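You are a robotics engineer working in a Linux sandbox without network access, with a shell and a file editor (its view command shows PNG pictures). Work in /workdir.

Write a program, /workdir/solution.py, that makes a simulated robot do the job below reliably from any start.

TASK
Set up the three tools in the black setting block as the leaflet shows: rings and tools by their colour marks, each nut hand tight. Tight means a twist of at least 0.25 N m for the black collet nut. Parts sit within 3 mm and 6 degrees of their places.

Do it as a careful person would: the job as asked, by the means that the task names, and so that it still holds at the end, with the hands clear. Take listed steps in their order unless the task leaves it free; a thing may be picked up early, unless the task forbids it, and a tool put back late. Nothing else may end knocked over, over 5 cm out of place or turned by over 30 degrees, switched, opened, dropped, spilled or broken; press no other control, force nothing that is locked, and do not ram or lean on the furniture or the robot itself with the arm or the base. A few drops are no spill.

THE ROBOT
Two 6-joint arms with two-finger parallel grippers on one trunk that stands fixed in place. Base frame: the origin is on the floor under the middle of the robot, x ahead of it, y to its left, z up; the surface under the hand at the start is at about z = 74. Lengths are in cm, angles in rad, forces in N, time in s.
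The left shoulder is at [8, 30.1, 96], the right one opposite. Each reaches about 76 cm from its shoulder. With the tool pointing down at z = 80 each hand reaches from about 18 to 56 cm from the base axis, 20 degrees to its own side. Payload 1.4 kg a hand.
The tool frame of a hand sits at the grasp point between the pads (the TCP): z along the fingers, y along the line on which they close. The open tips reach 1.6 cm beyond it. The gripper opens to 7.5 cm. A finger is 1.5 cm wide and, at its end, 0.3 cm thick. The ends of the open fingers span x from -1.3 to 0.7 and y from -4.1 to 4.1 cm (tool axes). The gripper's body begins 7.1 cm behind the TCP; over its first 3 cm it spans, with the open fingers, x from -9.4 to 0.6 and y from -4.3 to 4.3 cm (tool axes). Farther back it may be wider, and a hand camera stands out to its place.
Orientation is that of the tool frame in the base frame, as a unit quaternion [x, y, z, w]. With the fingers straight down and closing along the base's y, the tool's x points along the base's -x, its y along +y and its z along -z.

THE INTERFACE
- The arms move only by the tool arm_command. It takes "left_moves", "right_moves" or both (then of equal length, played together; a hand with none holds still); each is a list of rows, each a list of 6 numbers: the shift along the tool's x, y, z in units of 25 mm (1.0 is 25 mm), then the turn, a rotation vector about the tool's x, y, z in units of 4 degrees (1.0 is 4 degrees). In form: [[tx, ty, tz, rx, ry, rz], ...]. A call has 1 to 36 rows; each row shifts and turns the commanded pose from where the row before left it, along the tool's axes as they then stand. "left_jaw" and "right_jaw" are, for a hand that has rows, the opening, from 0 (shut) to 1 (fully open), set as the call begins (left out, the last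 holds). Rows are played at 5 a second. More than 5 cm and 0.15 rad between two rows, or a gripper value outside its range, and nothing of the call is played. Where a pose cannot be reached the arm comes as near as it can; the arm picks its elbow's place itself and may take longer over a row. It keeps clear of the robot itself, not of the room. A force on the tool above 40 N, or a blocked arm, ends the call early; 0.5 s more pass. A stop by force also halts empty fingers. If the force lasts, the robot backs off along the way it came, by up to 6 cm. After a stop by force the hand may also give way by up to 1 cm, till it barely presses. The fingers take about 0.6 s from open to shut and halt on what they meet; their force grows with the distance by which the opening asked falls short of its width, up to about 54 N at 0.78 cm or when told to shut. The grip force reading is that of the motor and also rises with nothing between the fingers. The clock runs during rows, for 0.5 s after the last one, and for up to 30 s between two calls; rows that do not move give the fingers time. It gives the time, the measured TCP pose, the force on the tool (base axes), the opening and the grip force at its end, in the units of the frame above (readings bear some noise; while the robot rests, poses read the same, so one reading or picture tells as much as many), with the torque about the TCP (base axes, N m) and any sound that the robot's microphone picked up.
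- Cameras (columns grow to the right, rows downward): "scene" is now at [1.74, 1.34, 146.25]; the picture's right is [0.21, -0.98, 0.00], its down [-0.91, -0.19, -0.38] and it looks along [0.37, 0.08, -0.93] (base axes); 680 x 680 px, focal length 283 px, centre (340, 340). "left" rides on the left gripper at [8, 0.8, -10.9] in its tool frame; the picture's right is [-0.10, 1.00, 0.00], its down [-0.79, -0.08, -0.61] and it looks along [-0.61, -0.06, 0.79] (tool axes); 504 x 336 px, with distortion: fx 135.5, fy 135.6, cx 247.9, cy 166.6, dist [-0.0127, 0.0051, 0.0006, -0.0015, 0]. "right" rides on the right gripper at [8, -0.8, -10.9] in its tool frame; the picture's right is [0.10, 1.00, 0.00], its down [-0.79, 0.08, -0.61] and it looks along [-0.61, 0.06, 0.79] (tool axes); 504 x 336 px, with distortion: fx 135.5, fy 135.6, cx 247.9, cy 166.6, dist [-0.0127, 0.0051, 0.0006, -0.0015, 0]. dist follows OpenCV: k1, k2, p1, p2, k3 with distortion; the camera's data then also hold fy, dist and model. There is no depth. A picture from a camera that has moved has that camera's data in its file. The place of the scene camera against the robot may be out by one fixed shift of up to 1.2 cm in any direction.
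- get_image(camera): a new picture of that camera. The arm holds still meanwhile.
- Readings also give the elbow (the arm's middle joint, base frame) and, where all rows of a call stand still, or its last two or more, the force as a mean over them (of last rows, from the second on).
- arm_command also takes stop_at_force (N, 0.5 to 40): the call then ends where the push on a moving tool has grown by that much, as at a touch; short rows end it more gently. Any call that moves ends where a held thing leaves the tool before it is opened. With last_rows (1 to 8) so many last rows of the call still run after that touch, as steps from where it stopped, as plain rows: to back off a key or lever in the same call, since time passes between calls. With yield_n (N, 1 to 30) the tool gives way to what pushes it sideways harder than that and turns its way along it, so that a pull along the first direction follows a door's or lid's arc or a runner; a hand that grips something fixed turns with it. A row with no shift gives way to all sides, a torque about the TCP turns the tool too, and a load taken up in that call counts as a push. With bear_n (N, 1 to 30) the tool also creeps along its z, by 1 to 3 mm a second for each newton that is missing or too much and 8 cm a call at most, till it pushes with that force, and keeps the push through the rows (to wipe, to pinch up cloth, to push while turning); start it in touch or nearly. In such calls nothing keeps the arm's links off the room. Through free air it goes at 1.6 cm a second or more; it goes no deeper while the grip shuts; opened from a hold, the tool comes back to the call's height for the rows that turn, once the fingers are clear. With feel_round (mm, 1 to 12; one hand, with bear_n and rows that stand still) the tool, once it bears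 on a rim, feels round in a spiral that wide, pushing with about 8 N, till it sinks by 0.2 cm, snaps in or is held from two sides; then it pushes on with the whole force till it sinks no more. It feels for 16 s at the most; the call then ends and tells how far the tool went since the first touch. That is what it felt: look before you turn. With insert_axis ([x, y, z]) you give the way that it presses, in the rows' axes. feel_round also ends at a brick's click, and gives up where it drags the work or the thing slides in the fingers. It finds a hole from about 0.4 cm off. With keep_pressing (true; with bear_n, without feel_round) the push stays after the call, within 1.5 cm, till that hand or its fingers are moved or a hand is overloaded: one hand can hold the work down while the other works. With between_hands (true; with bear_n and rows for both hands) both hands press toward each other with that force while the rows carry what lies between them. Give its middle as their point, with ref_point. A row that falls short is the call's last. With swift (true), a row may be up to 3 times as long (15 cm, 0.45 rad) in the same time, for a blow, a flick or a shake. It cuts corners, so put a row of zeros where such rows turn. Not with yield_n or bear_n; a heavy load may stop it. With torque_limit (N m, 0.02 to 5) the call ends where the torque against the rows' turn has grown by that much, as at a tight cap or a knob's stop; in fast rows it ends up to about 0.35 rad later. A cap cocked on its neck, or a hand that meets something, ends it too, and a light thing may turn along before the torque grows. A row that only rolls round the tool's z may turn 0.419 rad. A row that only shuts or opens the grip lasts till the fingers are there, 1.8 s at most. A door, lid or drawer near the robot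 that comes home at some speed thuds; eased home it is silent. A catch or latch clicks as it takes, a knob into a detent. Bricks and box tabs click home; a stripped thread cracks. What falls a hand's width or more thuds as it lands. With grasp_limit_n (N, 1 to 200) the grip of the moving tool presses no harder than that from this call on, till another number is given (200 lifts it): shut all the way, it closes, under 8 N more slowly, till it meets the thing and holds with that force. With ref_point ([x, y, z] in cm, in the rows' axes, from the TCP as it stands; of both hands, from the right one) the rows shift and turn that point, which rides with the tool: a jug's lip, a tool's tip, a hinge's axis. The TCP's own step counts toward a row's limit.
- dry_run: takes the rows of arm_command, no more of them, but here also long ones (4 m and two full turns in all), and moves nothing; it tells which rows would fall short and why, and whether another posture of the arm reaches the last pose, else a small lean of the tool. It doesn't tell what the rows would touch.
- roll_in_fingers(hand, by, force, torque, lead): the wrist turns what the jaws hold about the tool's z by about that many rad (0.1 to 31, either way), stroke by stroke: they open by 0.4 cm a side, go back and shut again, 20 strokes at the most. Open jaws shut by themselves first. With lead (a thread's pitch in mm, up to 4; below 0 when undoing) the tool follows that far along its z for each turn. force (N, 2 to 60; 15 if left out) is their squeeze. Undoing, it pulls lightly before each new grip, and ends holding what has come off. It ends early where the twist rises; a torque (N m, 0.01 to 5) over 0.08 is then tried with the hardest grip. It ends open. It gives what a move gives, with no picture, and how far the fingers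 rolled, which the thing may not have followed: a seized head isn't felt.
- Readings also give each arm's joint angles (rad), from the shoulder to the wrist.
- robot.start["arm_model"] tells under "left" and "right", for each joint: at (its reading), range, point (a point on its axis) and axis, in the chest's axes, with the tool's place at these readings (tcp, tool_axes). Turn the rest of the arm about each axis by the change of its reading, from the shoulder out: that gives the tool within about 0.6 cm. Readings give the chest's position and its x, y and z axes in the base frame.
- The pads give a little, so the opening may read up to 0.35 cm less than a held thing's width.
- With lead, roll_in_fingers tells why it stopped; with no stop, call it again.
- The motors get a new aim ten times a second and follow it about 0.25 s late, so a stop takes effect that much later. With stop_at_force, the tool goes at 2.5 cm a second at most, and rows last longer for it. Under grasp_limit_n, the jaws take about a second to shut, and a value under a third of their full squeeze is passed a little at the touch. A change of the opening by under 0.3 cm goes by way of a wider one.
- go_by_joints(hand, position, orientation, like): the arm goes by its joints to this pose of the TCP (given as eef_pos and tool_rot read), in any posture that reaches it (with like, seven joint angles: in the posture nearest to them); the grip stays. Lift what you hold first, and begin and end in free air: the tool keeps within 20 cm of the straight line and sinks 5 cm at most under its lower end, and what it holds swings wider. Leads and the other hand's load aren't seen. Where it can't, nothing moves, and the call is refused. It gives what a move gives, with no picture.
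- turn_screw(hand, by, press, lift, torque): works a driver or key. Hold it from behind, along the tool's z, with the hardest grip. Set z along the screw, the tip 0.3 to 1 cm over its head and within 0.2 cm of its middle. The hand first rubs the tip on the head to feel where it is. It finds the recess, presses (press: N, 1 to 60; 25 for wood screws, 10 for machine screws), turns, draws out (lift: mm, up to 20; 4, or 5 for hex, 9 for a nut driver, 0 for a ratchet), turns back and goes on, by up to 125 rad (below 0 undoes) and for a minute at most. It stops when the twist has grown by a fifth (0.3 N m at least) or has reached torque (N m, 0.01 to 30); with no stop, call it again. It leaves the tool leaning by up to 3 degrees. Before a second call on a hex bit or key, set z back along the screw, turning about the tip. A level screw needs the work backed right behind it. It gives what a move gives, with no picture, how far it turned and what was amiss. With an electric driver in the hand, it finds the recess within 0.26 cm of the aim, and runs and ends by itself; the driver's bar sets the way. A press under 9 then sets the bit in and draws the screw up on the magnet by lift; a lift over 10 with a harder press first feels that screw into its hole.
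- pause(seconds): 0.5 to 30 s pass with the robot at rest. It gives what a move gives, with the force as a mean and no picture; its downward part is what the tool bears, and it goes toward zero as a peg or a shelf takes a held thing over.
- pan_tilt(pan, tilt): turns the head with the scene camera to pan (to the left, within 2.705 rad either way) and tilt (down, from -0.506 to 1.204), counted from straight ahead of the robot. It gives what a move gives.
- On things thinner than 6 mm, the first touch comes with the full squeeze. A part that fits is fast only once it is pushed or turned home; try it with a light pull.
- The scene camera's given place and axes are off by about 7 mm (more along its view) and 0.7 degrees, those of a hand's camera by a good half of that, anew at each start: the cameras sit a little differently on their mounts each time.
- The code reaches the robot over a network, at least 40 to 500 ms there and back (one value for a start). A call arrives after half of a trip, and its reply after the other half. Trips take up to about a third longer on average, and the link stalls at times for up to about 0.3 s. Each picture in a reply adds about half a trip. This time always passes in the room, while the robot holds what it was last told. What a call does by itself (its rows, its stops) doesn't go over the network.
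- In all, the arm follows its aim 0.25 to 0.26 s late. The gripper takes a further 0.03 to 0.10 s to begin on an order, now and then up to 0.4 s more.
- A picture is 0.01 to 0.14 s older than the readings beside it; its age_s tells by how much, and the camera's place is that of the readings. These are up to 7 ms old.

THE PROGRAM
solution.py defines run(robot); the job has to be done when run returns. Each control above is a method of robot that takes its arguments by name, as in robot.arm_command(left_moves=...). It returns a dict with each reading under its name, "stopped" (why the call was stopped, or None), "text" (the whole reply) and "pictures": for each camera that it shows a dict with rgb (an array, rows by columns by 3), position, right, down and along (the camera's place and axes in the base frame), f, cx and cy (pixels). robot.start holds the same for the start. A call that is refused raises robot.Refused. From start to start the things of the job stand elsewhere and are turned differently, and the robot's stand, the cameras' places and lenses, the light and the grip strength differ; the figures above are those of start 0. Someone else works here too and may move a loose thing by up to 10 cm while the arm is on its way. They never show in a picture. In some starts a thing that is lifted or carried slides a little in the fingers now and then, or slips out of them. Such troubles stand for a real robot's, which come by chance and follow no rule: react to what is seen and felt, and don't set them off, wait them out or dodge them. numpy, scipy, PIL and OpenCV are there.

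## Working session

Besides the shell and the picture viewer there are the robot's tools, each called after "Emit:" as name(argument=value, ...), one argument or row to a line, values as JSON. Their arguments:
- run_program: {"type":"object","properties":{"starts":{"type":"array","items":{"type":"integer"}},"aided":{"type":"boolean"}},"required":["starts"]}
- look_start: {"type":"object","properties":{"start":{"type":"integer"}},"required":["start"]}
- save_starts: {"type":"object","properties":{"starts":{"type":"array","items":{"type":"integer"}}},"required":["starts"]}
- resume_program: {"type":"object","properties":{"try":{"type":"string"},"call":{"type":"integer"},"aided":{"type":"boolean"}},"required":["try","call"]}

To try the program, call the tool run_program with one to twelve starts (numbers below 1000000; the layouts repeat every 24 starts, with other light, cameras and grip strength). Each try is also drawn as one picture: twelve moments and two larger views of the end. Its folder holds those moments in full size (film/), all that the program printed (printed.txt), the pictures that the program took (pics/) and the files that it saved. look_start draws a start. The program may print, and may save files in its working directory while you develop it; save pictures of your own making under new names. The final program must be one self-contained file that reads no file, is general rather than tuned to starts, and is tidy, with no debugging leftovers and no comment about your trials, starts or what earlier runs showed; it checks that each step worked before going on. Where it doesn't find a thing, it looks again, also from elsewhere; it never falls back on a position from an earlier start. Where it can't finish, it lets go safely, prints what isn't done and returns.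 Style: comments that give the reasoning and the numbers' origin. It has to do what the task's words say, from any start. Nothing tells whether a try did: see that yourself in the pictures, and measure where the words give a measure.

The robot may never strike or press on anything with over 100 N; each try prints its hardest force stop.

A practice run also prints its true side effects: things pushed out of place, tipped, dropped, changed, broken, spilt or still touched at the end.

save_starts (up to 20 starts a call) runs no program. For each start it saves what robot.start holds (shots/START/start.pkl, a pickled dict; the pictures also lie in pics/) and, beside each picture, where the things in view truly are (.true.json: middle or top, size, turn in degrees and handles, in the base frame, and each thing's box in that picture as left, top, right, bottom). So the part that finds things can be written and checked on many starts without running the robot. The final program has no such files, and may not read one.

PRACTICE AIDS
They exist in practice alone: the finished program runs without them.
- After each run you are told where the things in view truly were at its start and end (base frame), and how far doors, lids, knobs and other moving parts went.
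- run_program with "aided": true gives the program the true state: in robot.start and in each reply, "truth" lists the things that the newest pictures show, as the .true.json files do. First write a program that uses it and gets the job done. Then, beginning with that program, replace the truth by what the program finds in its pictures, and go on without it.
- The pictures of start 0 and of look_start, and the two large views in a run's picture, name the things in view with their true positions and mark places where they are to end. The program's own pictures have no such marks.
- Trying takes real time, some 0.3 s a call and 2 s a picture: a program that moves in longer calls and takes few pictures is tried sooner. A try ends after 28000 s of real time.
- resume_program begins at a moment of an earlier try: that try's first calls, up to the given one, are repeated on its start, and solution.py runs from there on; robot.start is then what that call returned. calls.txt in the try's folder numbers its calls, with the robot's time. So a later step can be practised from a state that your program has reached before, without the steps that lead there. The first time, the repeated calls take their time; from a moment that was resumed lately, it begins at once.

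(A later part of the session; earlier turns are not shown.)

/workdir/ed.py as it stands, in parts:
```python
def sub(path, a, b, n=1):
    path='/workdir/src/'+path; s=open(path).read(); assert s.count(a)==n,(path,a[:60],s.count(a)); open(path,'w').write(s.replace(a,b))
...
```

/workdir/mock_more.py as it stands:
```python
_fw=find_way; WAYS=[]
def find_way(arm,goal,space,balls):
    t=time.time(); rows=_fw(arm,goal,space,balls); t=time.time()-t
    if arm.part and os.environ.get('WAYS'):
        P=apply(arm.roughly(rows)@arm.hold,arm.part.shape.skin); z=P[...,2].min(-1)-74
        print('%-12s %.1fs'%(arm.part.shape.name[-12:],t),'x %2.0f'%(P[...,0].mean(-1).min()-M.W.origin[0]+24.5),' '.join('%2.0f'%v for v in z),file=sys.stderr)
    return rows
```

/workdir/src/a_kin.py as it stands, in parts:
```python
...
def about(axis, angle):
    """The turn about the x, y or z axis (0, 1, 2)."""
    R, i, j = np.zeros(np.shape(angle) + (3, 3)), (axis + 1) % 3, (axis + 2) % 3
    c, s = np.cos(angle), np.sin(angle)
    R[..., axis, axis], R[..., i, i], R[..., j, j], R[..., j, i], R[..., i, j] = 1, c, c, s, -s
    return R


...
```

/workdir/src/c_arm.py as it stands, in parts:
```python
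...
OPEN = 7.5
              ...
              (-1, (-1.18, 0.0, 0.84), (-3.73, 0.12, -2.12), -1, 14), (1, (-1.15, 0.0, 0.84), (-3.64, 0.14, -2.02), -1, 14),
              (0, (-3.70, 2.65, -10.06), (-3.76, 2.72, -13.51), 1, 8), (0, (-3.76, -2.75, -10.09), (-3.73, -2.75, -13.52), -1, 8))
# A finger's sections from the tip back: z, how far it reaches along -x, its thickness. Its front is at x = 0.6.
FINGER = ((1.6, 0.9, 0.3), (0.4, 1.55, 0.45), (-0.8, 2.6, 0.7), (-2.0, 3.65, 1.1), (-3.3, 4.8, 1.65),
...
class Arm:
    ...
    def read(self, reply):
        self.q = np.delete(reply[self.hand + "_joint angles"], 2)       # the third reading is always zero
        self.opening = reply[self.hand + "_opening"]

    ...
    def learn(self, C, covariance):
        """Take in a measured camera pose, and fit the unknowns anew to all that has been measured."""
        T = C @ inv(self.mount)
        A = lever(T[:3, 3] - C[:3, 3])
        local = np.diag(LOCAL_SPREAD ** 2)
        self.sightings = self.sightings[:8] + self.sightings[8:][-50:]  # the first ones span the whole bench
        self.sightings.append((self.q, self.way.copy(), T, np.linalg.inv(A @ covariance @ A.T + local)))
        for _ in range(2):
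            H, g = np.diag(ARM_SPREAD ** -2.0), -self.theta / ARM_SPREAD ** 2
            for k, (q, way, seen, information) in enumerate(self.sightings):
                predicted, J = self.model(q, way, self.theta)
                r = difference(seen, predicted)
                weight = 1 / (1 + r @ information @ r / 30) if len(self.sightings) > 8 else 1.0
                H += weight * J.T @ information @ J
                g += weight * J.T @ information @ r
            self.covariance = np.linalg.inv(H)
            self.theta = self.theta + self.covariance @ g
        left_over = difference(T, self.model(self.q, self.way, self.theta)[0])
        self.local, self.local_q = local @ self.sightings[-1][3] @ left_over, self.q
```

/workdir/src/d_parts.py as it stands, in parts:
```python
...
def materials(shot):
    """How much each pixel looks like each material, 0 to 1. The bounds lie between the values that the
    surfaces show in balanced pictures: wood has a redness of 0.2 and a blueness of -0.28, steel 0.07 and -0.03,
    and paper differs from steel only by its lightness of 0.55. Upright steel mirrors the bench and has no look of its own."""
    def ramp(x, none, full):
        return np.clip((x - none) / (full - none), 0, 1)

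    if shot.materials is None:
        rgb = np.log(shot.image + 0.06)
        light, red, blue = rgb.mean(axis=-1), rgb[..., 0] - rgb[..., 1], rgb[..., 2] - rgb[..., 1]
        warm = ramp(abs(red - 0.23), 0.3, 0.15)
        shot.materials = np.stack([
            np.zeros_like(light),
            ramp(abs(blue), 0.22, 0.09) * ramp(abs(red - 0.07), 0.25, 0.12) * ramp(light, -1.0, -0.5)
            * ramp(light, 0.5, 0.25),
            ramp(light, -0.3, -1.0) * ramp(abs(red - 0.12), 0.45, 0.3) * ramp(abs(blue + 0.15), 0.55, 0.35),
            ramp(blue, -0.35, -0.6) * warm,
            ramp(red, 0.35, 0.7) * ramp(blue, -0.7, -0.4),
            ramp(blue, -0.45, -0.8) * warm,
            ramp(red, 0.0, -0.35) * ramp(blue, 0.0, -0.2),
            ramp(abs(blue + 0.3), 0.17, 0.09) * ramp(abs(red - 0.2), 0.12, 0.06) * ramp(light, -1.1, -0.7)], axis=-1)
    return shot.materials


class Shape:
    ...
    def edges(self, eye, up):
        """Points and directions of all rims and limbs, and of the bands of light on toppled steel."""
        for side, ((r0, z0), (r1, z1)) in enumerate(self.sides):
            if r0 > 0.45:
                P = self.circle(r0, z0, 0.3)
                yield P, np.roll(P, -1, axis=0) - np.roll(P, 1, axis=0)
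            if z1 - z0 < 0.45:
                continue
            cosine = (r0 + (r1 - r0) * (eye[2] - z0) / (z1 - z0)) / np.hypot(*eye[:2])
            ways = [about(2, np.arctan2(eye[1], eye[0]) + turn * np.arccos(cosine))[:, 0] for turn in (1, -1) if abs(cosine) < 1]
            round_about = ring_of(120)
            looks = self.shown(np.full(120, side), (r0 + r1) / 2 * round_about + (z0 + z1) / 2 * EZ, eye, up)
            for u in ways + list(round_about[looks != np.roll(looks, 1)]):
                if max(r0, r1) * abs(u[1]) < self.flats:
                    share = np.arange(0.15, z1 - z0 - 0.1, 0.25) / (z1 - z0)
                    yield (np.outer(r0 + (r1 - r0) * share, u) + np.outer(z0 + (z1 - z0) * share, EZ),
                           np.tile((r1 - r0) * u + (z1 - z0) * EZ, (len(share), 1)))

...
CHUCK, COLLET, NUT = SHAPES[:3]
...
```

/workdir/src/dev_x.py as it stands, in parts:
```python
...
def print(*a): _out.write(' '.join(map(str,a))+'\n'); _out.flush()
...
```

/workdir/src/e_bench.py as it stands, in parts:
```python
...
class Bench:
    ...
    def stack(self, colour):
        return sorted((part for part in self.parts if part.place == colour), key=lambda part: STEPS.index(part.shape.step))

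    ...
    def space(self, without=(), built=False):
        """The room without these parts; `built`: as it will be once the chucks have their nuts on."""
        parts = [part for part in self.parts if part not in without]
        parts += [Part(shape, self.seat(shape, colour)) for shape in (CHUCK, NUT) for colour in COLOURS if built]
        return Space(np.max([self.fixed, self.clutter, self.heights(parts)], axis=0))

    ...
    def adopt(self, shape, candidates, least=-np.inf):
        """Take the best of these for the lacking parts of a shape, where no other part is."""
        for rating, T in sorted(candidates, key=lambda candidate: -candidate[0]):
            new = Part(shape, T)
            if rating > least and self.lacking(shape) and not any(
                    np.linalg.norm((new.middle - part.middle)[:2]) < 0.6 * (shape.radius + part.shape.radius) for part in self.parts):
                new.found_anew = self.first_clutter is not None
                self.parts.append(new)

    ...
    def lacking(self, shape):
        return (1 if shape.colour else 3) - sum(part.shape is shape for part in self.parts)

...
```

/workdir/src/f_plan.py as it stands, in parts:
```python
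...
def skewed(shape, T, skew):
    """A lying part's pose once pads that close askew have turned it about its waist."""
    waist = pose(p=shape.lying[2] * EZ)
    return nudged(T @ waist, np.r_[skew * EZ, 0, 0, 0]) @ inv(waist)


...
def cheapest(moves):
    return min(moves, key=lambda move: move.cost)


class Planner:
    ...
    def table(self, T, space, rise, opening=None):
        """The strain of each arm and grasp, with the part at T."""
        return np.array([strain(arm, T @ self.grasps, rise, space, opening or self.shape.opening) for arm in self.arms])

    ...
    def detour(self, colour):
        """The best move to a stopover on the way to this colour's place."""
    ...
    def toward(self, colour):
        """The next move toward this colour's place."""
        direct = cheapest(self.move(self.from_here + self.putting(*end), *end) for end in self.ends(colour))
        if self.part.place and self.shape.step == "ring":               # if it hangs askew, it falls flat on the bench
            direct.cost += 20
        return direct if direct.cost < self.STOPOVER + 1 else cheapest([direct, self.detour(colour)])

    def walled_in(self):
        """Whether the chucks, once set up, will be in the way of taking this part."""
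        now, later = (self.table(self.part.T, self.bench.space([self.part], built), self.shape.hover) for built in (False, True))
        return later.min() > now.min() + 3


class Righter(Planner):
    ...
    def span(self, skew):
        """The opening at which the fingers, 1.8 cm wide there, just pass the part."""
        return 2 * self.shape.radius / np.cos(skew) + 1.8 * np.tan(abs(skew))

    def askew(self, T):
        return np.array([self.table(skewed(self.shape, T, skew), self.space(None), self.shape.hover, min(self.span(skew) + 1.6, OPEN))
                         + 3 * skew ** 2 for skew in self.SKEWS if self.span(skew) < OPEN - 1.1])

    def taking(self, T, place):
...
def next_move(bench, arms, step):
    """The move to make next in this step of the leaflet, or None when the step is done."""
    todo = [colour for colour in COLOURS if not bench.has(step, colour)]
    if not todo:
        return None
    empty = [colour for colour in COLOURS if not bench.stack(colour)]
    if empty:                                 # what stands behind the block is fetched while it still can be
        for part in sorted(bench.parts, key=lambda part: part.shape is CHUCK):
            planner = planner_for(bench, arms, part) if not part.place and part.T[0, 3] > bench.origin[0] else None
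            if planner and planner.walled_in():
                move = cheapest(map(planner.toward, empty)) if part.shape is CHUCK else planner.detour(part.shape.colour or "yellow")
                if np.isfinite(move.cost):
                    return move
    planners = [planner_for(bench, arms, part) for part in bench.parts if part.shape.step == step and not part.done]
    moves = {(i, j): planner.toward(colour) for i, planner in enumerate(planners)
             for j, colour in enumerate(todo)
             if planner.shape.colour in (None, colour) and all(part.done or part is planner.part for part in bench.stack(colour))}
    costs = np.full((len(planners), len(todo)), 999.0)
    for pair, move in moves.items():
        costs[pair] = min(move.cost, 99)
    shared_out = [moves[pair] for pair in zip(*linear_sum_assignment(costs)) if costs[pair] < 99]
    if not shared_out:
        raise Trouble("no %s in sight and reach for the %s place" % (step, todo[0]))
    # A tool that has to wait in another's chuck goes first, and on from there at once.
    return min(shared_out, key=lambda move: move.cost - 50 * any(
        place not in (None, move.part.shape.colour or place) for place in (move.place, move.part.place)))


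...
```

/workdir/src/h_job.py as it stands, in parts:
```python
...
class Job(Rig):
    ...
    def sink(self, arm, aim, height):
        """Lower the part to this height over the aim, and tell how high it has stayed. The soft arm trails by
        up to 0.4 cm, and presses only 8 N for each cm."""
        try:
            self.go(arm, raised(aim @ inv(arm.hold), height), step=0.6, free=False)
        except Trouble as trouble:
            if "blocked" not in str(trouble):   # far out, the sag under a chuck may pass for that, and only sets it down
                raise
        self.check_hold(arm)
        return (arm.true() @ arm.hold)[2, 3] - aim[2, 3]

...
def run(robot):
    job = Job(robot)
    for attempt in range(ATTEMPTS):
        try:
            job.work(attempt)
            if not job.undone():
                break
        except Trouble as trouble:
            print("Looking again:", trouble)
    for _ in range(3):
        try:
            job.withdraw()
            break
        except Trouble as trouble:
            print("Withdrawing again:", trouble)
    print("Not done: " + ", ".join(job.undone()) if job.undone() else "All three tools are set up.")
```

```bash
cd /workdir; cp -r src old/src_033; cat src/[a-h]_*.py > tmp/final.py; awk 'length>125 {print FILENAME":"FNR": "length}' src/[a-h]_*.py; python -m pyflakes tmp/final.py 2>&1 | head; python - <<'E'
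import ast,re,collections
s=open('/workdir/tmp/final.py').read()
t=ast.parse(s)
names=collections.Counter(re.findall(r'[A-Za-z_][A-Za-z_0-9]*',s))
for n in ast.walk(t):
    if isinstance(n,(ast.FunctionDef,ast.ClassDef)) and names[n.name]<2: print('unused def',n.name)
    if isinstance(n,ast.Name) and isinstance(n.ctx,ast.Store) and names[n.id]<2: print('unused name',n.id,n.lineno)
    if isinstance(n,ast.Attribute) and isinstance(n.ctx,ast.Store) and names[n.attr]<2: print('unused attr',n.attr,n.lineno)
for f in ast.walk(t):
    if isinstance(f,ast.FunctionDef):
        st={n.id for n in ast.walk(f) if isinstance(n,ast.Name) and isinstance(n.ctx,ast.Store)}|{a.arg for a in f.args.args}
        ld={n.id for n in ast.walk(f) if isinstance(n,ast.Name) and isinstance(n.ctx,ast.Load)}
        u=st-ld-{'_','self'}
        if u: print(f.name,u)
E
cat ed.py; sed -n 1,30p mock.py | head -40
```

```text
src/c_arm.py:13: 130
src/d_parts.py:13: 126
src/d_parts.py:124: 129
src/d_parts.py:162: 126
src/e_bench.py:191: 134
src/f_plan.py:94: 126
src/f_plan.py:156: 129
src/f_plan.py:181: 134
src/f_plan.py:234: 133
src/f_plan.py:240: 130
src/g_rig.py:39: 126
python3.13: No module named pyflakes
learn {'k'}
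__init__ {'costs'}
taking {'place'}
ends {'colour'}
def sub(path, a, b, n=1):
    path='/workdir/src/'+path; s=open(path).read(); assert s.count(a)==n,(path,a[:60],s.count(a)); open(path,'w').write(s.replace(a,b))
def cut(path, a, b, new):
    path='/workdir/src/'+path; s=open(path).read(); assert s.count(a)==1,(path,a,s.count(a)); i=s.index(a); j=s.index(b,i+1) if b else len(s); open(path,'w').write(s[:i]+new+s[j:])
"""offline logic test: ideal arms, stubbed perception.  mock.py [-v] [-x extra.py] layouts..."""
import sys,os,time,io,contextlib,traceback
os.environ['OMP_NUM_THREADS']=os.environ['OPENBLAS_NUM_THREADS']='1'
exec(open('/workdir/lib.py').read())
def bench_of(k):
    f=f'/workdir/tmp/bench{k}.pkl'
    if not os.path.exists(f):
        d=pickle.load(open(f'/workdir/shots/{k}/start.pkl','rb')); sc=Shot(d['pictures']['scene']); sc.balance(); o=find_block(sc); B=Bench(o); B.fixed=B.furniture([sc]); so=snap(o)
        fx=np.roll(B.fixed,np.round((so-o)[:2]/CELL).astype(int),(0,1)); pickle.dump((so,fx,0*fx),open(f,'wb'))
    o,f,c=pickle.load(open(f,'rb')); B=Bench(snap(o)); B.fixed,B.clutter=np.maximum(f,30.*(GRID[...,0]<14.5)*(abs(GRID[...,1])<22)),c
    B.parts=[Part(shape_of(t),pose_of(t)) for t in truth_of(k) if shape_of(t)]
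    return B
class Mock:
    class Refused(Exception): pass
    def __init__(s,k,event=None):
        s.W=bench_of(k); s.start=pickle.load(open(f'/workdir/shots/{k}/start.pkl','rb')); s.event=event; s.n=0
        s.T={h:reading(s.start,h) for h in HANDS}; s.op={h:7.5 for h in HANDS}; s.held={h:None for h in HANDS}; s.t=0.; s.Mz={h:0 for h in HANDS}; s.worst={}; s.lifts=0
        for h in HANDS: s.start[h+'_joint angles']=np.insert(inverse(h,s.T[h]),2,0)
    def reply(s,stopped=None):
        r=dict(stopped=stopped,time=s.t,text='')
        for h in HANDS:
            r.update({h+'_eef_pos':s.T[h][:3,3],h+'_tool_rot':Rotation.from_matrix(s.T[h][:3,:3]).as_quat(),h+'_joint angles':np.insert(inverse(h,s.T[h]),2,0),h+'_opening':s.op[h],h+'_ft_torque':[0,0,s.Mz[h]],h+'_wrist_force':[0,0,0],h+'_grip_force':0})
        return r
    def pan_tilt(s,**k): return s.reply()
    def go_by_joints(s,hand,position,orientation,like): s.T[hand]=pose(Rotation.from_quat(orientation).as_matrix(),position); return s.reply()
    def jaw(s,h,w):
        T=s.T[h]
        if s.held[h] and w>s.op[h]:
            p,hold=s.held[h]; s.held[h]=None; s.Mz[h]=0
            if not p.place:
```

```bash
cd /workdir; python - <<'E'
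from ed import *
sub('c_arm.py',"""        for k, (q, way, seen, information) in enumerate(self.sightings):""","""        for q, way, seen, information in self.sightings:""")
sub('c_arm.py',"""              (0, (-3.70, 2.65, -10.06), (-3.76, 2.72, -13.51), 1, 8), (0, (-3.76, -2.75, -10.09), (-3.73, -2.75, -13.52), -1, 8))""",
"""              (0, (-3.70, 2.65, -10.06), (-3.76, 2.72, -13.51), 1, 8),
              (0, (-3.76, -2.75, -10.09), (-3.73, -2.75, -13.52), -1, 8))""")
sub('d_parts.py',"""    and paper differs from steel only by its lightness of 0.55. Upright steel mirrors the bench and has no look of its own.\"\"\"""",
"""    and paper differs from steel only by its lightness of 0.55. Upright steel mirrors the bench and has
    no look of its own.\"\"\"""")
sub('d_parts.py',"""            ways = [about(2, np.arctan2(eye[1], eye[0]) + turn * np.arccos(cosine))[:, 0] for turn in (1, -1) if abs(cosine) < 1]""",
"""            ways = [about(2, np.arctan2(eye[1], eye[0]) + turn * np.arccos(cosine))[:, 0]
                    for turn in (1, -1) if abs(cosine) < 1]""")
sub('e_bench.py',"""            if rating > least and self.lacking(shape) and not any(
                    np.linalg.norm((new.middle - part.middle)[:2]) < 0.6 * (shape.radius + part.shape.radius) for part in self.parts):
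""","""            free = all(np.linalg.norm((new.middle - part.middle)[:2]) >= 0.6 * (shape.radius + part.shape.radius)
                       for part in self.parts)
            if free and rating > least and self.lacking(shape):
""")
sub('f_plan.py',"""                move = cheapest(map(planner.toward, empty)) if part.shape is CHUCK else planner.detour(part.shape.colour or "yellow")
""","""                move = (cheapest(map(planner.toward, empty)) if part.shape is CHUCK
                        else planner.detour(part.shape.colour or "yellow"))
""")
sub('f_plan.py',"""    moves = {(i, j): planner.toward(colour) for i, planner in enumerate(planners)
             for j, colour in enumerate(todo)
             if planner.shape.colour in (None, colour) and all(part.done or part is planner.part for part in bench.stack(colour))}
""","""    moves = {(i, j): planner.toward(colour) for i, planner in enumerate(planners) for j, colour in enumerate(todo)
             if planner.shape.colour in (None, colour)
             and all(part.done or part is planner.part for part in bench.stack(colour))}
""")
sub('f_plan.py',"""        return np.array([self.table(skewed(self.shape, T, skew), self.space(None), self.shape.hover, min(self.span(skew) + 1.6, OPEN))
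                         + 3 * skew ** 2 for skew in self.SKEWS if self.span(skew) < OPEN - 1.1])
""","""        return np.array([3 * skew ** 2 + self.table(skewed(self.shape, T, skew), self.space(None), self.shape.hover,
                                                    min(self.span(skew) + 1.6, OPEN))
                         for skew in self.SKEWS if self.span(skew) < OPEN - 1.1])
""")
sub('f_plan.py',"""        now, later = (self.table(self.part.T, self.bench.space([self.part], built), self.shape.hover) for built in (False, True))
""","""        now, later = (self.table(self.part.T, self.bench.space([self.part], built), self.shape.hover)
                      for built in (False, True))
""")
sub('h_job.py',"""    job = Job(robot)
""","""    job = Job(robot)
    failures = (Trouble, ValueError)          # a fit or a plan that has no solution is a failed step like any other
""")
sub('h_job.py',"""        except Trouble as trouble:
            print("Looking again:", trouble)""","""        except failures as trouble:
            print("Looking again:", trouble)""")
sub('h_job.py',"""        except Trouble as trouble:
            print("Withdrawing again:", trouble)""","""        except failures as trouble:
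            print("Withdrawing again:", trouble)""")
E
awk 'length>125 {print FILENAME":"FNR": "length}' src/[a-h]_*.py; timeout 550 python mock.py 3 20 7 2>&1 | tail -12
```

```text
src/d_parts.py:164: 126
src/f_plan.py:94: 126
src/g_rig.py:39: 126
3 OK 406 calls 58 grips sim 1100 cpu 18 {'hand': (0.1, 11), 'arm': (4.2, 94)} 
20 OK 414 calls 60 grips sim 1113 cpu 19 {'hand': (-0.0, 146), 'arm': (6.6, 222)} 
7 OK 417 calls 64 grips sim 1107 cpu 18 {'hand': (0.1, 11), 'arm': (8.8, 210)} 
```

```bash
cd /workdir; cat src/[a-h]_*.py > solution.py; python -c "import solution; print('ok')"; wc solution.py; grep -nE "truth|open\(|pickle|imwrite|\.save" solution.py; md5sum solution.py
```

```text
ok
  1960  13629 103628 solution.py
eebd727d99035d239152de8f6365d237  solution.py
```

Emit:
run_program(
  starts=[240,243,246,249,252,255],
)

```text
start 240: the program ran to its end; ended at 1312 s after 521 calls; force stops 0; side effects: none; picture: runs/034_start240/film.png
truly, at the start (base frame, cm): bare collet chuck middle [42.0, 32.3, 78.9], turned -50.0 degrees; red marker ring middle [31.3, 35.5, 74.7], turned -123.0 degrees; spring collet middle [36.8, -23.3, 75.7], turned 47.0 degrees; twist drill middle [55.4, -18.7, 80.2], turned 14.0 degrees; bare collet chuck middle [51.8, 51.2, 78.9], turned 7.0 degrees; yellow marker ring middle [31.7, 27.6, 74.7], turned 179.0 degrees; spring collet middle [38.1, 13.9, 75.7], turned -164.0 degrees; countersink middle [35.5, 21.4, 78.3], turned 43.0 degrees; bare collet chuck middle [40.9, 57.2, 78.9], turned -52.0 degrees; green marker ring middle [50.8, 38.6, 74.7], turned 73.0 degrees; spring collet middle [67.2, -23.4, 75.7], turned -154.0 degrees; edge finder middle [54.1, -13.4, 80.1], turned 14.0 degrees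; black collet nut middle [33.1, 5.4, 75.2], turned -90.0 degrees; black collet nut middle [28.8, -1.7, 75.2], turned -47.0 degrees; black collet nut middle [37.1, -8.1, 75.2], turned 96.0 degrees; brass bush middle [33.9, -39.1, 75.0], turned -90.0 degrees
truly, at the end (base frame, cm): bare collet chuck middle [49.4, 18.9, 79.9], turned -90.0 degrees; red marker ring middle [49.4, 29.0, 81.5], turned 175.0 degrees; twist drill middle [49.4, 29.0, 88.1], turned 70.0 degrees; bare collet chuck middle [49.4, 8.9, 79.9], turned -90.0 degrees; yellow marker ring middle [49.4, 18.9, 81.5], turned 39.0 degrees; countersink middle [49.4, 18.9, 86.7], turned 12.0 degrees; bare collet chuck middle [49.4, 28.9, 79.9], turned -91.0 degrees; green marker ring middle [49.4, 8.9, 81.5], turned 124.0 degrees; edge finder middle [49.3, 8.9, 88.0], turned 33.0 degrees; black collet nut middle [49.4, 8.9, 85.1], turned -98.0 degrees; black collet nut middle [49.4, 18.9, 85.1], turned -27.0 degrees; black collet nut middle [49.4, 28.9, 85.1], turned 125.0 degrees; aluminium gripper finger middle [33.9, 65.9, 77.1], turned -90.0 degrees; aluminium gripper finger middle [33.9, 72.9, 77.1], turned -90.0 degrees; white box right side middle [33.8, -65.9, 74.1], turned to 0.0 degrees (shut 90.0, open 0.0); white box middle [44.9, -65.9, 74.1], turned 180.0 degrees
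truly, parts that move: white box inner wall turns from 90 (shut) to 0 (open) degrees: 0 at the start, 0 to 0 on the way, 0 at the end; white box right front ear turns from 90 (shut) to 0 (open) degrees: -0 at the start, -0 to -0 on the way, -0 at the end; white box left front ear turns from 90 (shut) to 0 (open) degrees: -0 at the start, -0 to -0 on the way, -0 at the end; white box right side turns from 90 (shut) to 0 (open) degrees: 0 at the start, 0 to 0 on the way, 0 at the end
All three tools are set up.

start 243: the program ran to its end; ended at 1247 s after 565 calls; force stops 0; side effects: none; picture: runs/034_start243/film.png
truly, at the start (base frame, cm): bare collet chuck middle [46.1, 25.1, 78.9], turned -158.0 degrees; red marker ring middle [49.3, 15.4, 74.7], turned -140.0 degrees; spring collet middle [40.9, -35.3, 75.7], turned 145.0 degrees; twist drill middle [63.4, -40.4, 80.2], turned 8.0 degrees; bare collet chuck middle [57.6, 27.6, 78.9], turned -137.0 degrees; yellow marker ring middle [39.8, 3.1, 74.7], turned 66.0 degrees; spring collet middle [56.2, -34.0, 75.7], turned -93.0 degrees; countersink middle [49.1, -49.5, 78.3], turned 107.0 degrees; bare collet chuck middle [43.7, -13.4, 78.9], turned 166.0 degrees; green marker ring middle [35.8, 22.3, 74.7], turned 131.0 degrees; spring collet middle [62.8, -22.1, 75.7], turned 143.0 degrees; edge finder middle [62.6, -35.0, 80.1], turned 8.0 degrees; black collet nut middle [35.3, -8.6, 75.2], turned 53.0 degrees; black collet nut middle [34.0, -19.7, 75.2], turned 19.0 degrees; black collet nut middle [41.2, -25.7, 75.2], turned -120.0 degrees; square flange middle [42.9, -55.1, 74.8], turned -95.0 degrees
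truly, at the end (base frame, cm): bare collet chuck middle [54.4, -6.1, 79.9], turned 89.0 degrees; red marker ring middle [54.4, 4.0, 81.5], turned -148.0 degrees; twist drill middle [54.4, 3.9, 88.1], turned 47.0 degrees; bare collet chuck middle [54.4, 3.9, 79.9], turned -91.0 degrees; yellow marker ring middle [54.4, -6.1, 81.5], turned 40.0 degrees; countersink middle [54.4, -6.1, 86.7], turned 157.0 degrees; bare collet chuck middle [54.4, -16.1, 79.9], turned 90.0 degrees; green marker ring middle [54.4, -16.1, 81.5], turned 81.0 degrees; edge finder middle [54.3, -16.1, 88.0], turned 27.0 degrees; black collet nut middle [54.4, -6.1, 85.1], turned 30.0 degrees; black collet nut middle [54.4, 3.9, 85.1], turned 31.0 degrees; black collet nut middle [54.4, -16.1, 85.1], turned -129.0 degrees; toothed steel jaw middle [38.9, 59.0, 76.2], turned -90.0 degrees; brass bush middle [38.9, -64.1, 75.0], turned -90.0 degrees; toothed steel jaw middle [38.9, 70.0, 76.2], turned -90.0 degrees; square flange middle [42.9, -55.1, 74.8], turned -95.0 degrees
All three tools are set up.

start 246: the program ran to its end; ended at 1206 s after 536 calls; force stops 0; side effects: none; picture: runs/034_start246/film.png
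truly, at the start (base frame, cm): bare collet chuck middle [35.7, 23.3, 78.9], turned 113.0 degrees; red marker ring middle [38.4, 34.0, 74.7], turned 17.0 degrees; spring collet middle [40.3, 11.8, 75.7], turned 161.0 degrees; twist drill middle [62.5, -16.6, 80.2], turned -3.0 degrees; bare collet chuck middle [64.7, 51.0, 78.9], turned 75.0 degrees; yellow marker ring middle [46.1, 22.6, 74.7], turned -20.0 degrees; spring collet middle [30.8, -16.7, 75.7], turned -33.0 degrees; countersink middle [35.8, -22.1, 78.3], turned 152.0 degrees; bare collet chuck middle [52.2, 33.5, 78.9], turned 105.0 degrees; green marker ring middle [40.8, 45.0, 74.7], turned -12.0 degrees; spring collet middle [33.4, 3.7, 75.7], turned -25.0 degrees; edge finder middle [62.8, -11.1, 80.1], turned -3.0 degrees; black collet nut middle [41.0, -1.3, 75.2], turned 42.0 degrees; black collet nut middle [41.8, -11.5, 75.2], turned 175.0 degrees; black collet nut middle [43.1, -24.1, 75.2], turned 61.0 degrees; brass bush middle [38.9, -44.1, 75.0], turned -90.0 degrees
truly, at the end (base frame, cm): bare collet chuck middle [54.4, 13.9, 79.9], turned 89.0 degrees; red marker ring middle [54.3, 23.9, 81.5], turned 36.0 degrees; twist drill middle [54.4, 23.9, 88.1], turned 46.0 degrees; bare collet chuck middle [54.4, 23.9, 79.9], turned 89.0 degrees; yellow marker ring middle [54.4, 13.9, 81.5], turned -41.0 degrees; countersink middle [54.4, 13.9, 86.7], turned -168.0 degrees; bare collet chuck middle [54.4, 3.9, 79.9], turned 90.0 degrees; green marker ring middle [54.4, 4.0, 81.5], turned -63.0 degrees; edge finder middle [54.4, 3.9, 88.0], turned 17.0 degrees; black collet nut middle [54.4, 13.9, 85.1], turned -63.0 degrees; black collet nut middle [54.4, 23.9, 85.1], turned -163.0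 degrees; black collet nut middle [54.4, 3.9, 85.1], turned 93.0 degrees; aluminium gripper finger middle [38.9, 60.9, 77.1], turned -90.0 degrees; aluminium gripper finger middle [38.9, 67.9, 77.1], turned -90.0 degrees; white box right front ear middle [38.8, -60.2, 74.1], turned to -0.0 degrees (shut 90.0, open 0.0); white box right side middle [38.8, -70.9, 74.1], turned to 0.0 degrees (shut 90.0, open 0.0)
truly, parts that move: white box right front ear turns from 90 (shut) to 0 (open) degrees: -0 at the start, -0 to -0 on the way, -0 at the end; white box right side turns from 90 (shut) to 0 (open) degrees: 0 at the start, 0 to 0 on the way, 0 at the end
All three tools are set up.

start 249: the program ran to its end; ended at 1240 s after 544 calls; force stops 0; side effects: none; picture: runs/034_start249/film.png
truly, at the start (base frame, cm): bare collet chuck middle [55.3, 18.4, 78.9], turned -155.0 degrees; red marker ring middle [37.0, 9.6, 74.7], turned 8.0 degrees; spring collet middle [70.5, -44.3, 75.7], turned 81.0 degrees; twist drill middle [57.6, -49.7, 80.2], turned -8.0 degrees; bare collet chuck middle [35.9, -13.8, 78.9], turned -130.0 degrees; yellow marker ring middle [37.0, -5.0, 74.7], turned 95.0 degrees; spring collet middle [45.2, -25.8, 75.7], turned -145.0 degrees; countersink middle [61.6, -15.0, 78.3], turned -88.0 degrees; bare collet chuck middle [58.2, 9.0, 78.9], turned -103.0 degrees; green marker ring middle [45.5, 8.6, 74.7], turned 138.0 degrees; spring collet middle [37.1, -48.1, 75.7], turned -31.0 degrees; edge finder middle [58.3, -44.2, 80.1], turned -8.0 degrees; black collet nut middle [38.4, -27.9, 75.2], turned 142.0 degrees; black collet nut middle [36.1, -39.1, 75.2], turned -50.0 degrees; black collet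 nut middle [43.4, -40.4, 75.2], turned 156.0 degrees; aluminium gripper finger middle [38.9, 37.9, 77.1], turned -90.0 degrees
truly, at the end (base frame, cm): bare collet chuck middle [54.4, -6.1, 79.9], turned -90.0 degrees; red marker ring middle [54.3, -6.1, 81.5], turned -11.0 degrees; spring collet middle [54.3, -6.1, 84.1], turned 131.0 degrees; twist drill middle [54.3, -6.1, 88.1], turned 43.0 degrees; bare collet chuck middle [54.4, -26.1, 79.9], turned -91.0 degrees; yellow marker ring middle [54.3, -16.1, 81.5], turned 73.0 degrees; spring collet middle [54.4, -16.1, 84.1], turned -142.0 degrees; countersink middle [54.4, -16.1, 86.7], turned -88.0 degrees; bare collet chuck middle [54.4, -16.1, 79.9], turned -90.0 degrees; green marker ring middle [54.3, -26.0, 81.5], turned 106.0 degrees; edge finder middle [54.4, -26.1, 88.0], turned 22.0 degrees; black collet nut middle [54.4, -16.1, 85.1], turned 180.0 degrees; black collet nut middle [54.4, -26.1, 85.1], turned -66.0 degrees; black collet nut middle [54.4, -6.1, 85.1], turned 177.0 degrees; square flange middle [42.9, -65.1, 74.8], turned -95.0 degrees; toothed steel jaw middle [38.9, 60.0, 76.2], turned -90.0 degrees
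Looking again: the collet chuck isn't where it was seen
All three tools are set up.

start 252: the program ran to its end; ended at 1543 s after 647 calls; force stops 0; side effects: none; picture: runs/034_start252/film.png
truly, at the start (base frame, cm): bare collet chuck middle [51.7, 31.6, 78.9], turned -29.0 degrees; red marker ring middle [41.0, 26.5, 74.7], turned -106.0 degrees; spring collet middle [68.6, 6.8, 75.7], turned -138.0 degrees; twist drill middle [67.9, -21.6, 80.2], turned 4.0 degrees; bare collet chuck middle [75.2, 37.3, 78.9], turned 19.0 degrees; yellow marker ring middle [50.7, 15.5, 74.7], turned -135.0 degrees; spring collet middle [47.9, -19.3, 75.7], turned 9.0 degrees; countersink middle [50.3, -31.2, 78.3], turned 10.0 degrees; bare collet chuck middle [60.2, 50.2, 78.9], turned 11.0 degrees; green marker ring middle [49.1, 41.8, 74.7], turned -114.0 degrees; spring collet middle [48.3, 6.3, 75.7], turned -135.0 degrees; edge finder middle [67.5, -16.1, 80.1], turned 4.0 degrees; black collet nut middle [41.4, 4.7, 75.2], turned -166.0 degrees; black collet nut middle [40.8, -5.9, 75.2], turned -164.0 degrees; black collet nut middle [39.4, -20.0, 75.2], turned 99.0 degrees; brass bush middle [43.9, -49.1, 75.0], turned -90.0 degrees
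truly, at the end (base frame, cm): bare collet chuck middle [59.4, 8.9, 79.9], turned -90.0 degrees; red marker ring middle [59.5, 19.0, 81.5], turned -75.0 degrees; twist drill middle [59.4, 18.9, 88.1], turned 43.0 degrees; bare collet chuck middle [59.4, 18.9, 79.9], turned -91.0 degrees; yellow marker ring middle [59.4, 8.9, 81.5], turned -155.0 degrees; countersink middle [59.4, 8.9, 86.7], turned 71.0 degrees; bare collet chuck middle [59.4, -1.1, 79.9], turned -90.0 degrees; green marker ring middle [59.3, -1.1, 81.5], turned -151.0 degrees; edge finder middle [59.3, -1.0, 88.0], turned 23.0 degrees; black collet nut middle [59.4, 18.9, 85.1], turned -157.0 degrees; black collet nut middle [59.4, 8.9, 85.1], turned -157.0 degrees; black collet nut middle [59.4, -1.1, 85.1], turned 110.0 degrees; aluminium gripper finger middle [43.9, 62.9, 77.1], turned -90.0 degrees; aluminium gripper finger middle [43.9, 55.9, 77.1], turned -90.0 degrees; white box right front ear middle [43.8, -65.2, 74.1], turned to -0.0 degrees (shut 90.0, open 0.0); toothed steel jaw middle [43.9, 74.0, 76.2], turned -90.0 degrees
truly, parts that move: white box right front ear turns from 90 (shut) to 0 (open) degrees: -0 at the start, -0 to -0 on the way, -0 at the end
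Looking again: a pose lies beyond the left arm's reach
Looking again: the spring collet isn't where it was seen
All three tools are set up.

start 255: the program ran to its end; ended at 1547 s after 710 calls; force stops 0; side effects: none; picture: runs/034_start255/film.png
truly, at the start (base frame, cm): bare collet chuck middle [47.7, 28.7, 78.9], turned 103.0 degrees; red marker ring middle [43.4, 18.9, 74.7], turned -93.0 degrees; spring collet middle [42.8, -26.2, 75.7], turned -127.0 degrees; twist drill middle [65.9, -29.6, 80.2], turned 0.0 degrees; bare collet chuck middle [48.7, -5.6, 78.9], turned -172.0 degrees; yellow marker ring middle [52.0, 20.8, 74.7], turned 91.0 degrees; spring collet middle [50.2, -12.8, 75.7], turned 153.0 degrees; countersink middle [72.5, -31.3, 78.3], turned -79.0 degrees; bare collet chuck middle [68.3, 8.3, 78.9], turned -95.0 degrees; green marker ring middle [51.6, 38.0, 74.7], turned 21.0 degrees; spring collet middle [46.7, -37.4, 75.7], turned -53.0 degrees; edge finder middle [65.9, -24.1, 80.1], turned 0.0 degrees; black collet nut middle [44.6, 3.0, 75.2], turned -155.0 degrees; black collet nut middle [40.8, -10.1, 75.2], turned 62.0 degrees; black collet nut middle [43.8, -18.2, 75.2], turned -171.0 degrees; brass bush middle [43.9, -54.1, 75.0], turned -90.0 degrees
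truly, at the end (base frame, cm): bare collet chuck middle [59.4, 3.9, 79.9], turned 89.0 degrees; red marker ring middle [59.4, 13.9, 81.5], turned -94.0 degrees; twist drill middle [59.3, 13.9, 88.1], turned 39.0 degrees; bare collet chuck middle [59.4, -6.1, 79.9], turned -90.0 degrees; yellow marker ring middle [59.4, 4.0, 81.5], turned 71.0 degrees; countersink middle [59.4, 4.0, 86.7], turned -60.0 degrees; bare collet chuck middle [59.4, 13.9, 79.9], turned -91.0 degrees; green marker ring middle [59.4, -6.1, 81.5], turned -31.0 degrees; edge finder middle [59.3, -6.1, 88.0], turned 9.0 degrees; black collet nut middle [59.4, -6.1, 85.1], turned 162.0 degrees; black collet nut middle [59.4, 13.9, 85.1], turned 70.0 degrees; black collet nut middle [59.4, 3.9, 85.1], turned -170.0 degrees; aluminium gripper finger middle [43.9, 57.9, 77.1], turned -90.0 degrees; brass bush middle [43.9, -54.1, 75.0], turned -90.0 degrees; toothed steel jaw middle [43.9, 69.0, 76.2], turned -90.0 degrees; aluminium gripper finger middle [43.9, 50.9, 77.1], turned -90.0 degrees
Looking again: stopped in row 14 (left hand): the arm was blocked; the commanded pose is now the measured one
Looking again: the left hand has met something
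All three tools are set up.
```

View /workdir/runs/034_start255/film.png

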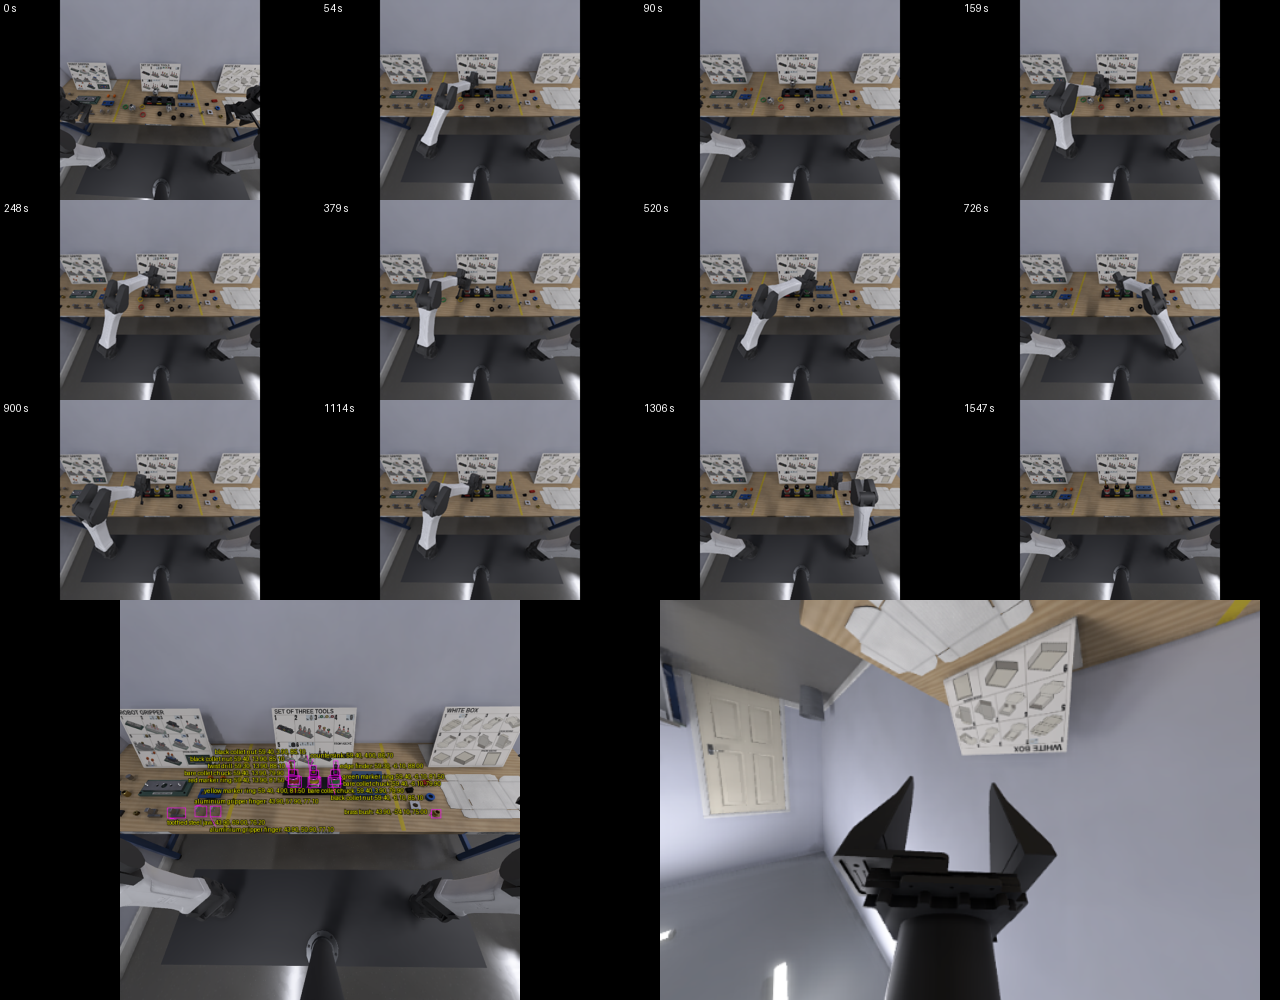

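```bash
cd /workdir; ls runs/034_start255 runs/034_start255/pics | head -20; ls runs/034_start255/pics | wc -l; head -5 runs/034_start255/calls.txt | cut -c1-300; grep -n -iE "block|stop" runs/034_start255/calls.txt | cut -c1-250 | head; cat src/dev_log.py; cat mk.sh brief.sh seg.sh
```

```text
runs/034_start255:
calls.txt
film
film.png
pics
printed.txt
solution.py

runs/034_start255/pics:
000_left.json
000_left.png
000_right.json
000_right.png
000_scene.json
000_scene.png
002_left.json
002_left.png
003_right.json
003_right.png
006_scene.json
182
1 4.3 s arm_command
2 4.4 s get_image
3 4.6 s get_image
4 6.0 s pan_tilt
5 6.1 s get_image

import pickle as _pk, time as _tm
class Rec:
    """development only: records every call"""
    def __init__(s, robot):
        s._r = robot; s.start = robot.start; s.Refused = robot.Refused; s.n = 0; s.truth = None
        s._f = open('log.pkl', 'wb'); s._put('start', {}, robot.start)
    def _put(s, name, k, r):
        s.truth = r.get('truth') or s.truth
        r = dict(r); r.pop('text', None) if name in ('get_image',) else None
        r['pictures'] = {c: {a: b for a, b in p.items() if a != 'rgb'} for c, p in r.get('pictures', {}).items()}
        _pk.dump((s.n, name, k, r), s._f); s._f.flush()
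    def note(s, **k):
        _pk.dump((s.n, 'note', k, {}), s._f); s._f.flush()
    def __getattr__(s, name):
        def f(**k):
            s.n += 1
            r = getattr(s._r, name)(**k); s._put(name, k, r); return r
        return f
#!/bin/bash
cd /workdir; cat src/[a-h]_*.py src/dev_log.py src/dev_x.py "$@" > solution.py; python3 -c "import ast;ast.parse(open('solution.py').read())"
#!/bin/bash
# brief.sh run... : the notable lines of a run's log
for r in "$@"; do echo "== $r"; grep -a "Looking\|Not done\|Withdrawing\|##\|Error\|END\|replan\|NOTE\|lacking \['\|lying \[(" /workdir/runs/$r/out.txt | sed 's/; the commanded pose.*//' | cut -c1-${W:-170} | head -${H:-14}; done
#!/bin/bash
# seg.sh run from to : log lines of these calls
awk -v a=$2 -v b=$3 '($1+0>=a && $1+0<=b)' /workdir/runs/$1/out.txt | sed 's/  */ /g; s/\[ /[/g; s/ \]/]/g' | cut -c1-${W:-170} | head -${H:-60}
```

```bash
cd /workdir; cp solution.py old/final_034.py; grep -n "go_by_joints" runs/034_start255/calls.txt | head -20 | tr '\n' ';'; echo; grep -n "go_by_joints" runs/034_start252/calls.txt | head -20| tr '\n' ';'; ./mk.sh; cat src/dev_x.py | head -90
```

```text
32:32 59.5 s go_by_joints;34:34 64.3 s go_by_joints;35:35 65.1 s go_by_joints;37:37 69.3 s go_by_joints;38:38 70.1 s go_by_joints;73:73 149.7 s go_by_joints;153:153 306.1 s go_by_joints;159:159 316.6 s go_by_joints;405:405 846.0 s go_by_joints;406:406 846.9 s go_by_joints;487:487 1065.8 s go_by_joints;488:488 1066.6 s go_by_joints;575:575 1289.0 s go_by_joints;576:576 1289.8 s go_by_joints;670:670 1486.0 s go_by_joints;671:671 1486.8 s go_by_joints;688:688 1508.1 s go_by_joints;689:689 1508.9 s go_by_joints;704:704 1535.6 s go_by_joints;705:705 1536.4 s go_by_joints;
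65:65 140.3 s go_by_joints;85:85 182.1 s go_by_joints;360:360 812.1 s go_by_joints;361:361 813.1 s go_by_joints;435:435 1040.1 s go_by_joints;436:436 1041.0 s go_by_joints;521:521 1285.5 s go_by_joints;522:522 1286.5 s go_by_joints;616:616 1485.8 s go_by_joints;617:617 1486.8 s go_by_joints;629:629 1513.8 s go_by_joints;630:630 1514.8 s go_by_joints;642:642 1533.2 s go_by_joints;643:643 1534.2 s go_by_joints;
# ---- development only
import traceback as _tb, time as _time, resource as _res
np.set_printoptions(precision=2,suppress=True,linewidth=200)
_out=open('out.txt','w'); _print=print
def print(*a): _out.write(' '.join(map(str,a))+'\n'); _out.flush()
def _snap(o): return np.array([49.4+5*round((o[0]-49.4)/5),3.9+5*round((o[1]-3.9)/5),74.])
_NAMES={'collet chuck':'bare collet chuck','collet nut':'black collet nut',**{c+' ring':c+' marker ring' for c in COLOURS}}
_J=None
def _truth(shape,T):
    off=_snap(_J.bench.origin)-_J.bench.origin; c=apply(T,shape.height/2*EZ)+off
    L=[t for t in (_J.robot.truth or []) if t['name']==_NAMES.get(shape.name,shape.name)]
    if not L: return 'no truth'
    t=min(L,key=lambda t:np.linalg.norm(t['centre']-c))
    return 'true-est %s tilt %s/%.0f'%(t['centre']-c,t['tilt'],np.degrees(np.arccos(np.clip(T[2,2],-1,1))))+(' dyaw %.0f'%((t['yaw']-np.degrees(np.arctan2(T[1,0],T[0,0]))+90)%180-90) if shape is CHUCK else '')
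def _say(*a): print('%4d %6.1f'%(_J.robot.n,_J.reply['time']),*a)
def _wrap(owner,name,before=None,after=None):
    f=getattr(owner,name) if owner else globals()[name]
    def g(*a,**k):
        if before: before(*a,**k)
        r=f(*a,**k)
        if after: after(r,*a,**k)
        return r
    setattr(owner,name,g) if owner else globals().__setitem__(name,g)
_in=[]
def _ck(job):
    _pk.dump(dict(arms=job.arms,bench=job.bench,shapes=SHAPES),_Slim(open('ck_%d.pkl'%job.robot.n,'wb')))
def _state(job): return dict(arms=[dict(vars(a),part=job.bench.parts.index(a.part) if a.part else None) for a in job.arms],origin=job.bench.origin,fixed=job.bench.fixed.astype('f2'),clutter=job.bench.clutter.astype('f2'),first=job.bench.first_clutter.astype('f2'),parts=[dict(vars(p),shape=p.shape.name) for p in job.bench.parts])
def _ck(job):
    import gzip
    with gzip.open('ck_%d.pkl'%job.robot.n,'wb') as f: _pk.dump(_state(job),f)
def restore(robot,run,n):
    import gzip
    d=_pk.load(gzip.open('/workdir/runs/%s/ck_%d.pkl'%(run,n))); job=Job.__new__(Job); job.robot=robot; job.reply=robot.start
    job.bench=Bench(d['origin']); job.bench.fixed,job.bench.clutter=d['fixed'].astype('f4'),d['clutter'].astype('f4'); job.bench.first_clutter=d.get('first',d['clutter']).astype('f4')
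    for v in d['parts']:
        p=Part(None,None); vars(p).update(v); p.shape=next(s for s in SHAPES if s.name==v['shape']); job.bench.parts.append(p)
    job.arms=[]
    for v in d['arms']:
        a=Arm.__new__(Arm); a.failed=[]; a.given_mount=v['mount']; vars(a).update(v); a.part=None if v['part'] is None else job.bench.parts[v['part']]; job.arms.append(a)
    globals()['_J']=job; return job
def _init(r,job,robot): globals()['_J']=job
_wrap(Job,'__init__',after=_init)
def _f0(job,m):
    _ck(job); _in[:]=['fetch']; G=m.grip()
    _say('FETCH',m.part.shape.name,m.part.T[:3,3],m.arm.hand,'lean %.0f head %.0f cost %.1f ->'%(np.degrees(np.arccos(-G[2,2])),np.degrees(np.arctan2(-G[0,1],G[1,1])),m.cost),m.place or m.goal[:2,3],'' if m.part.T[2,2]>.7 else 'NOTE toppled skew %.0f slant %.0f goal up %.1f'%(np.degrees(m.skew),np.degrees(np.arccos(-m.grasp[2,2])),m.goal[2,2]))
def _f1(r,job,m):
    _in[:]=[]; _say('  lifted' if r else '  replan','op %.2f'%m.arm.opening,_truth(m.part.shape,m.arm.true()@m.arm.hold) if r else '')
_wrap(Job,'fetch',_f0,_f1)
_wrap(None,'settled',after=lambda r,shape,T,shots,doubt:_in==['fetch'] and _say('  seen score %.2f moved'%r[1],r[0][:3,3]-T[:3,3],_truth(shape,r[0])))
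_wrap(None,'in_hand',after=lambda r,shape,T,hold,shot:_say('  inhand d',difference(T@r,T@hold)[3:],_truth(shape,T@r)))
_wrap(Job,'lower',lambda job,arm,goal,place:(_ck(job),_in.__setitem__(slice(None),['lower',goal])),lambda r,*a:(_in.clear(),r or _say('  NOTE lower failed')))
def _g1(r,job,arm,*goals,**k):
    if _in[:1]==['lower'] and k.get('step')==.6:
        T=arm.true()@arm.hold; _say('    down cmd %.2f foot'%((goals[-1]@arm.hold)[2,3]-_in[1][2,3]),T[:3,3]-_in[1][:3,3],'F',np.array(job.reply[arm.hand+'_wrist_force']),_truth(arm.part.shape,T))
    if _in==['fetch'] and len(goals)==2: _say('    at grasp',difference(arm.true(),goals[-1])[3:])
_wrap(Job,'go',after=_g1)
_n=[0]
_wrap(Job,'creep',lambda job,*a:_n.__setitem__(0,job.robot.n),lambda r,job,arm,T,tol=9:tol<9 and _say('    crept %d'%(job.robot.n-_n[0]),difference(arm.true(),T)[3:]))
def _p1(r,job,arm,shape):
    p=_in.pop(); _say('  PUT',_truth(p.shape,p.T)) if p else _say('  NOTE inverted, opening %.2f'%job._op)
_wrap(Job,'let_go',lambda job,arm,shape:(_in.__setitem__(slice(None),[arm.part]),setattr(job,'_op',arm.opening)),_p1)
_wrap(None,'standing',after=lambda r,shape,seat,shots:(len(shots)==1 or r[1]>.15) and _say('  standing' if len(shots)==1 else '  NOTE standing',shape.name,'dz %.2f score %.2f'%r))
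def _pl(r,job,routes,jaw=None,free=True,**k):
    job.robot.note(arms={a.hand:dict(way=a.way,q=a.q,T=a.true(),hold=a.hold,held=a.part and a.part.shape.name,theta=a.theta,bias=a.bias,play=a.play,wanted=a.wanted,aim=a.aim) for a in routes},origin=job.bench and job.bench.origin,free=free)
    t=job.reply['text']; x=[l for l in t.split('\n') if l and not l.startswith(('stops so','time','left_','right_','chest','head','left joints','right joints'))]
    if x: _say('  ##',' | '.join(x))
    if _in==['tighten'] and not free:
        a=list(routes)[0]; _say('    turn Mz %.2f op %.2f head %.0f F'%(job.reply[a.hand+'_ft_torque'][2],a.opening,np.degrees(np.arctan2(-a.true()[0,1],a.true()[1,1]))),np.array(job.reply[a.hand+'_wrist_force']),_truth(NUT,raised(a.true(),-1.9)))
_wrap(Job,'play',after=_pl)
_wrap(Job,'tighten',lambda job,nut:(_ck(job),_in.__setitem__(slice(None),['tighten']),_say('TIGHTEN',nut.place)),lambda r,job,nut:(_in.clear(),_say('  TIGHT after %.0f'%np.degrees(nut.turned),_truth(NUT,nut.T))))
_wrap(None,'best_stroke',after=lambda r,*a:_say('  stroke',r[0].hand,np.degrees(r[1:])))
_wrap(Job,'withdraw',lambda job:(_in.clear(),_ck(job) if job.bench and job.bench.fixed is not None else 0,_say('WITHDRAW',job.reply['text'].split('\n')[-1][:100],[(t['name'],t['centre'],t['tilt']) for t in (job.robot.truth or []) if t.get('tilt',0)>8])))
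def _s1(r,job,*a):
    B=job.bench; _say('SURVEY origin',B.origin,'lacking',[s.name for s in SHAPES if B.lacking(s)],'lying',[(p.shape.name,p.T[:3,3]) for p in B.parts if p.T[2,2]<.9],'cpu %.0f mem %d'%(_time.process_time(),_res.getrusage(0).ru_maxrss/1000))
_wrap(Job,'survey',after=_s1)
def _l1(shot,job,arm,again=True): job.robot.note(parts=[(p.shape.name,p.T,p.place) for p in job.bench.parts],C=shot.C,T=arm.true(),hand=arm.hand,opening=arm.opening,origin=job.bench.origin,hold=arm.hold if arm.part else None,held=arm.part.shape.name if arm.part else None)
_wrap(Job,'look',after=_l1)
_wrap(Job,'locate',after=lambda r,job,shot,prior:(r[2]<.5 or np.linalg.norm(r[0][3:])>.5 and len(job.bench.parts)) and _say('    locate share %.2f'%r[2],r[0][3:],np.degrees(r[0][:3])))
_run=run
def run(robot):
    try: _run(Rec(robot))
    except Exception: print(_tb.format_exc()); _print('CRASH'); return
    _J and _say('END cpu %.0f mem %d'%(_time.process_time(),_res.getrusage(0).ru_maxrss/1000)); _print('ended')
```

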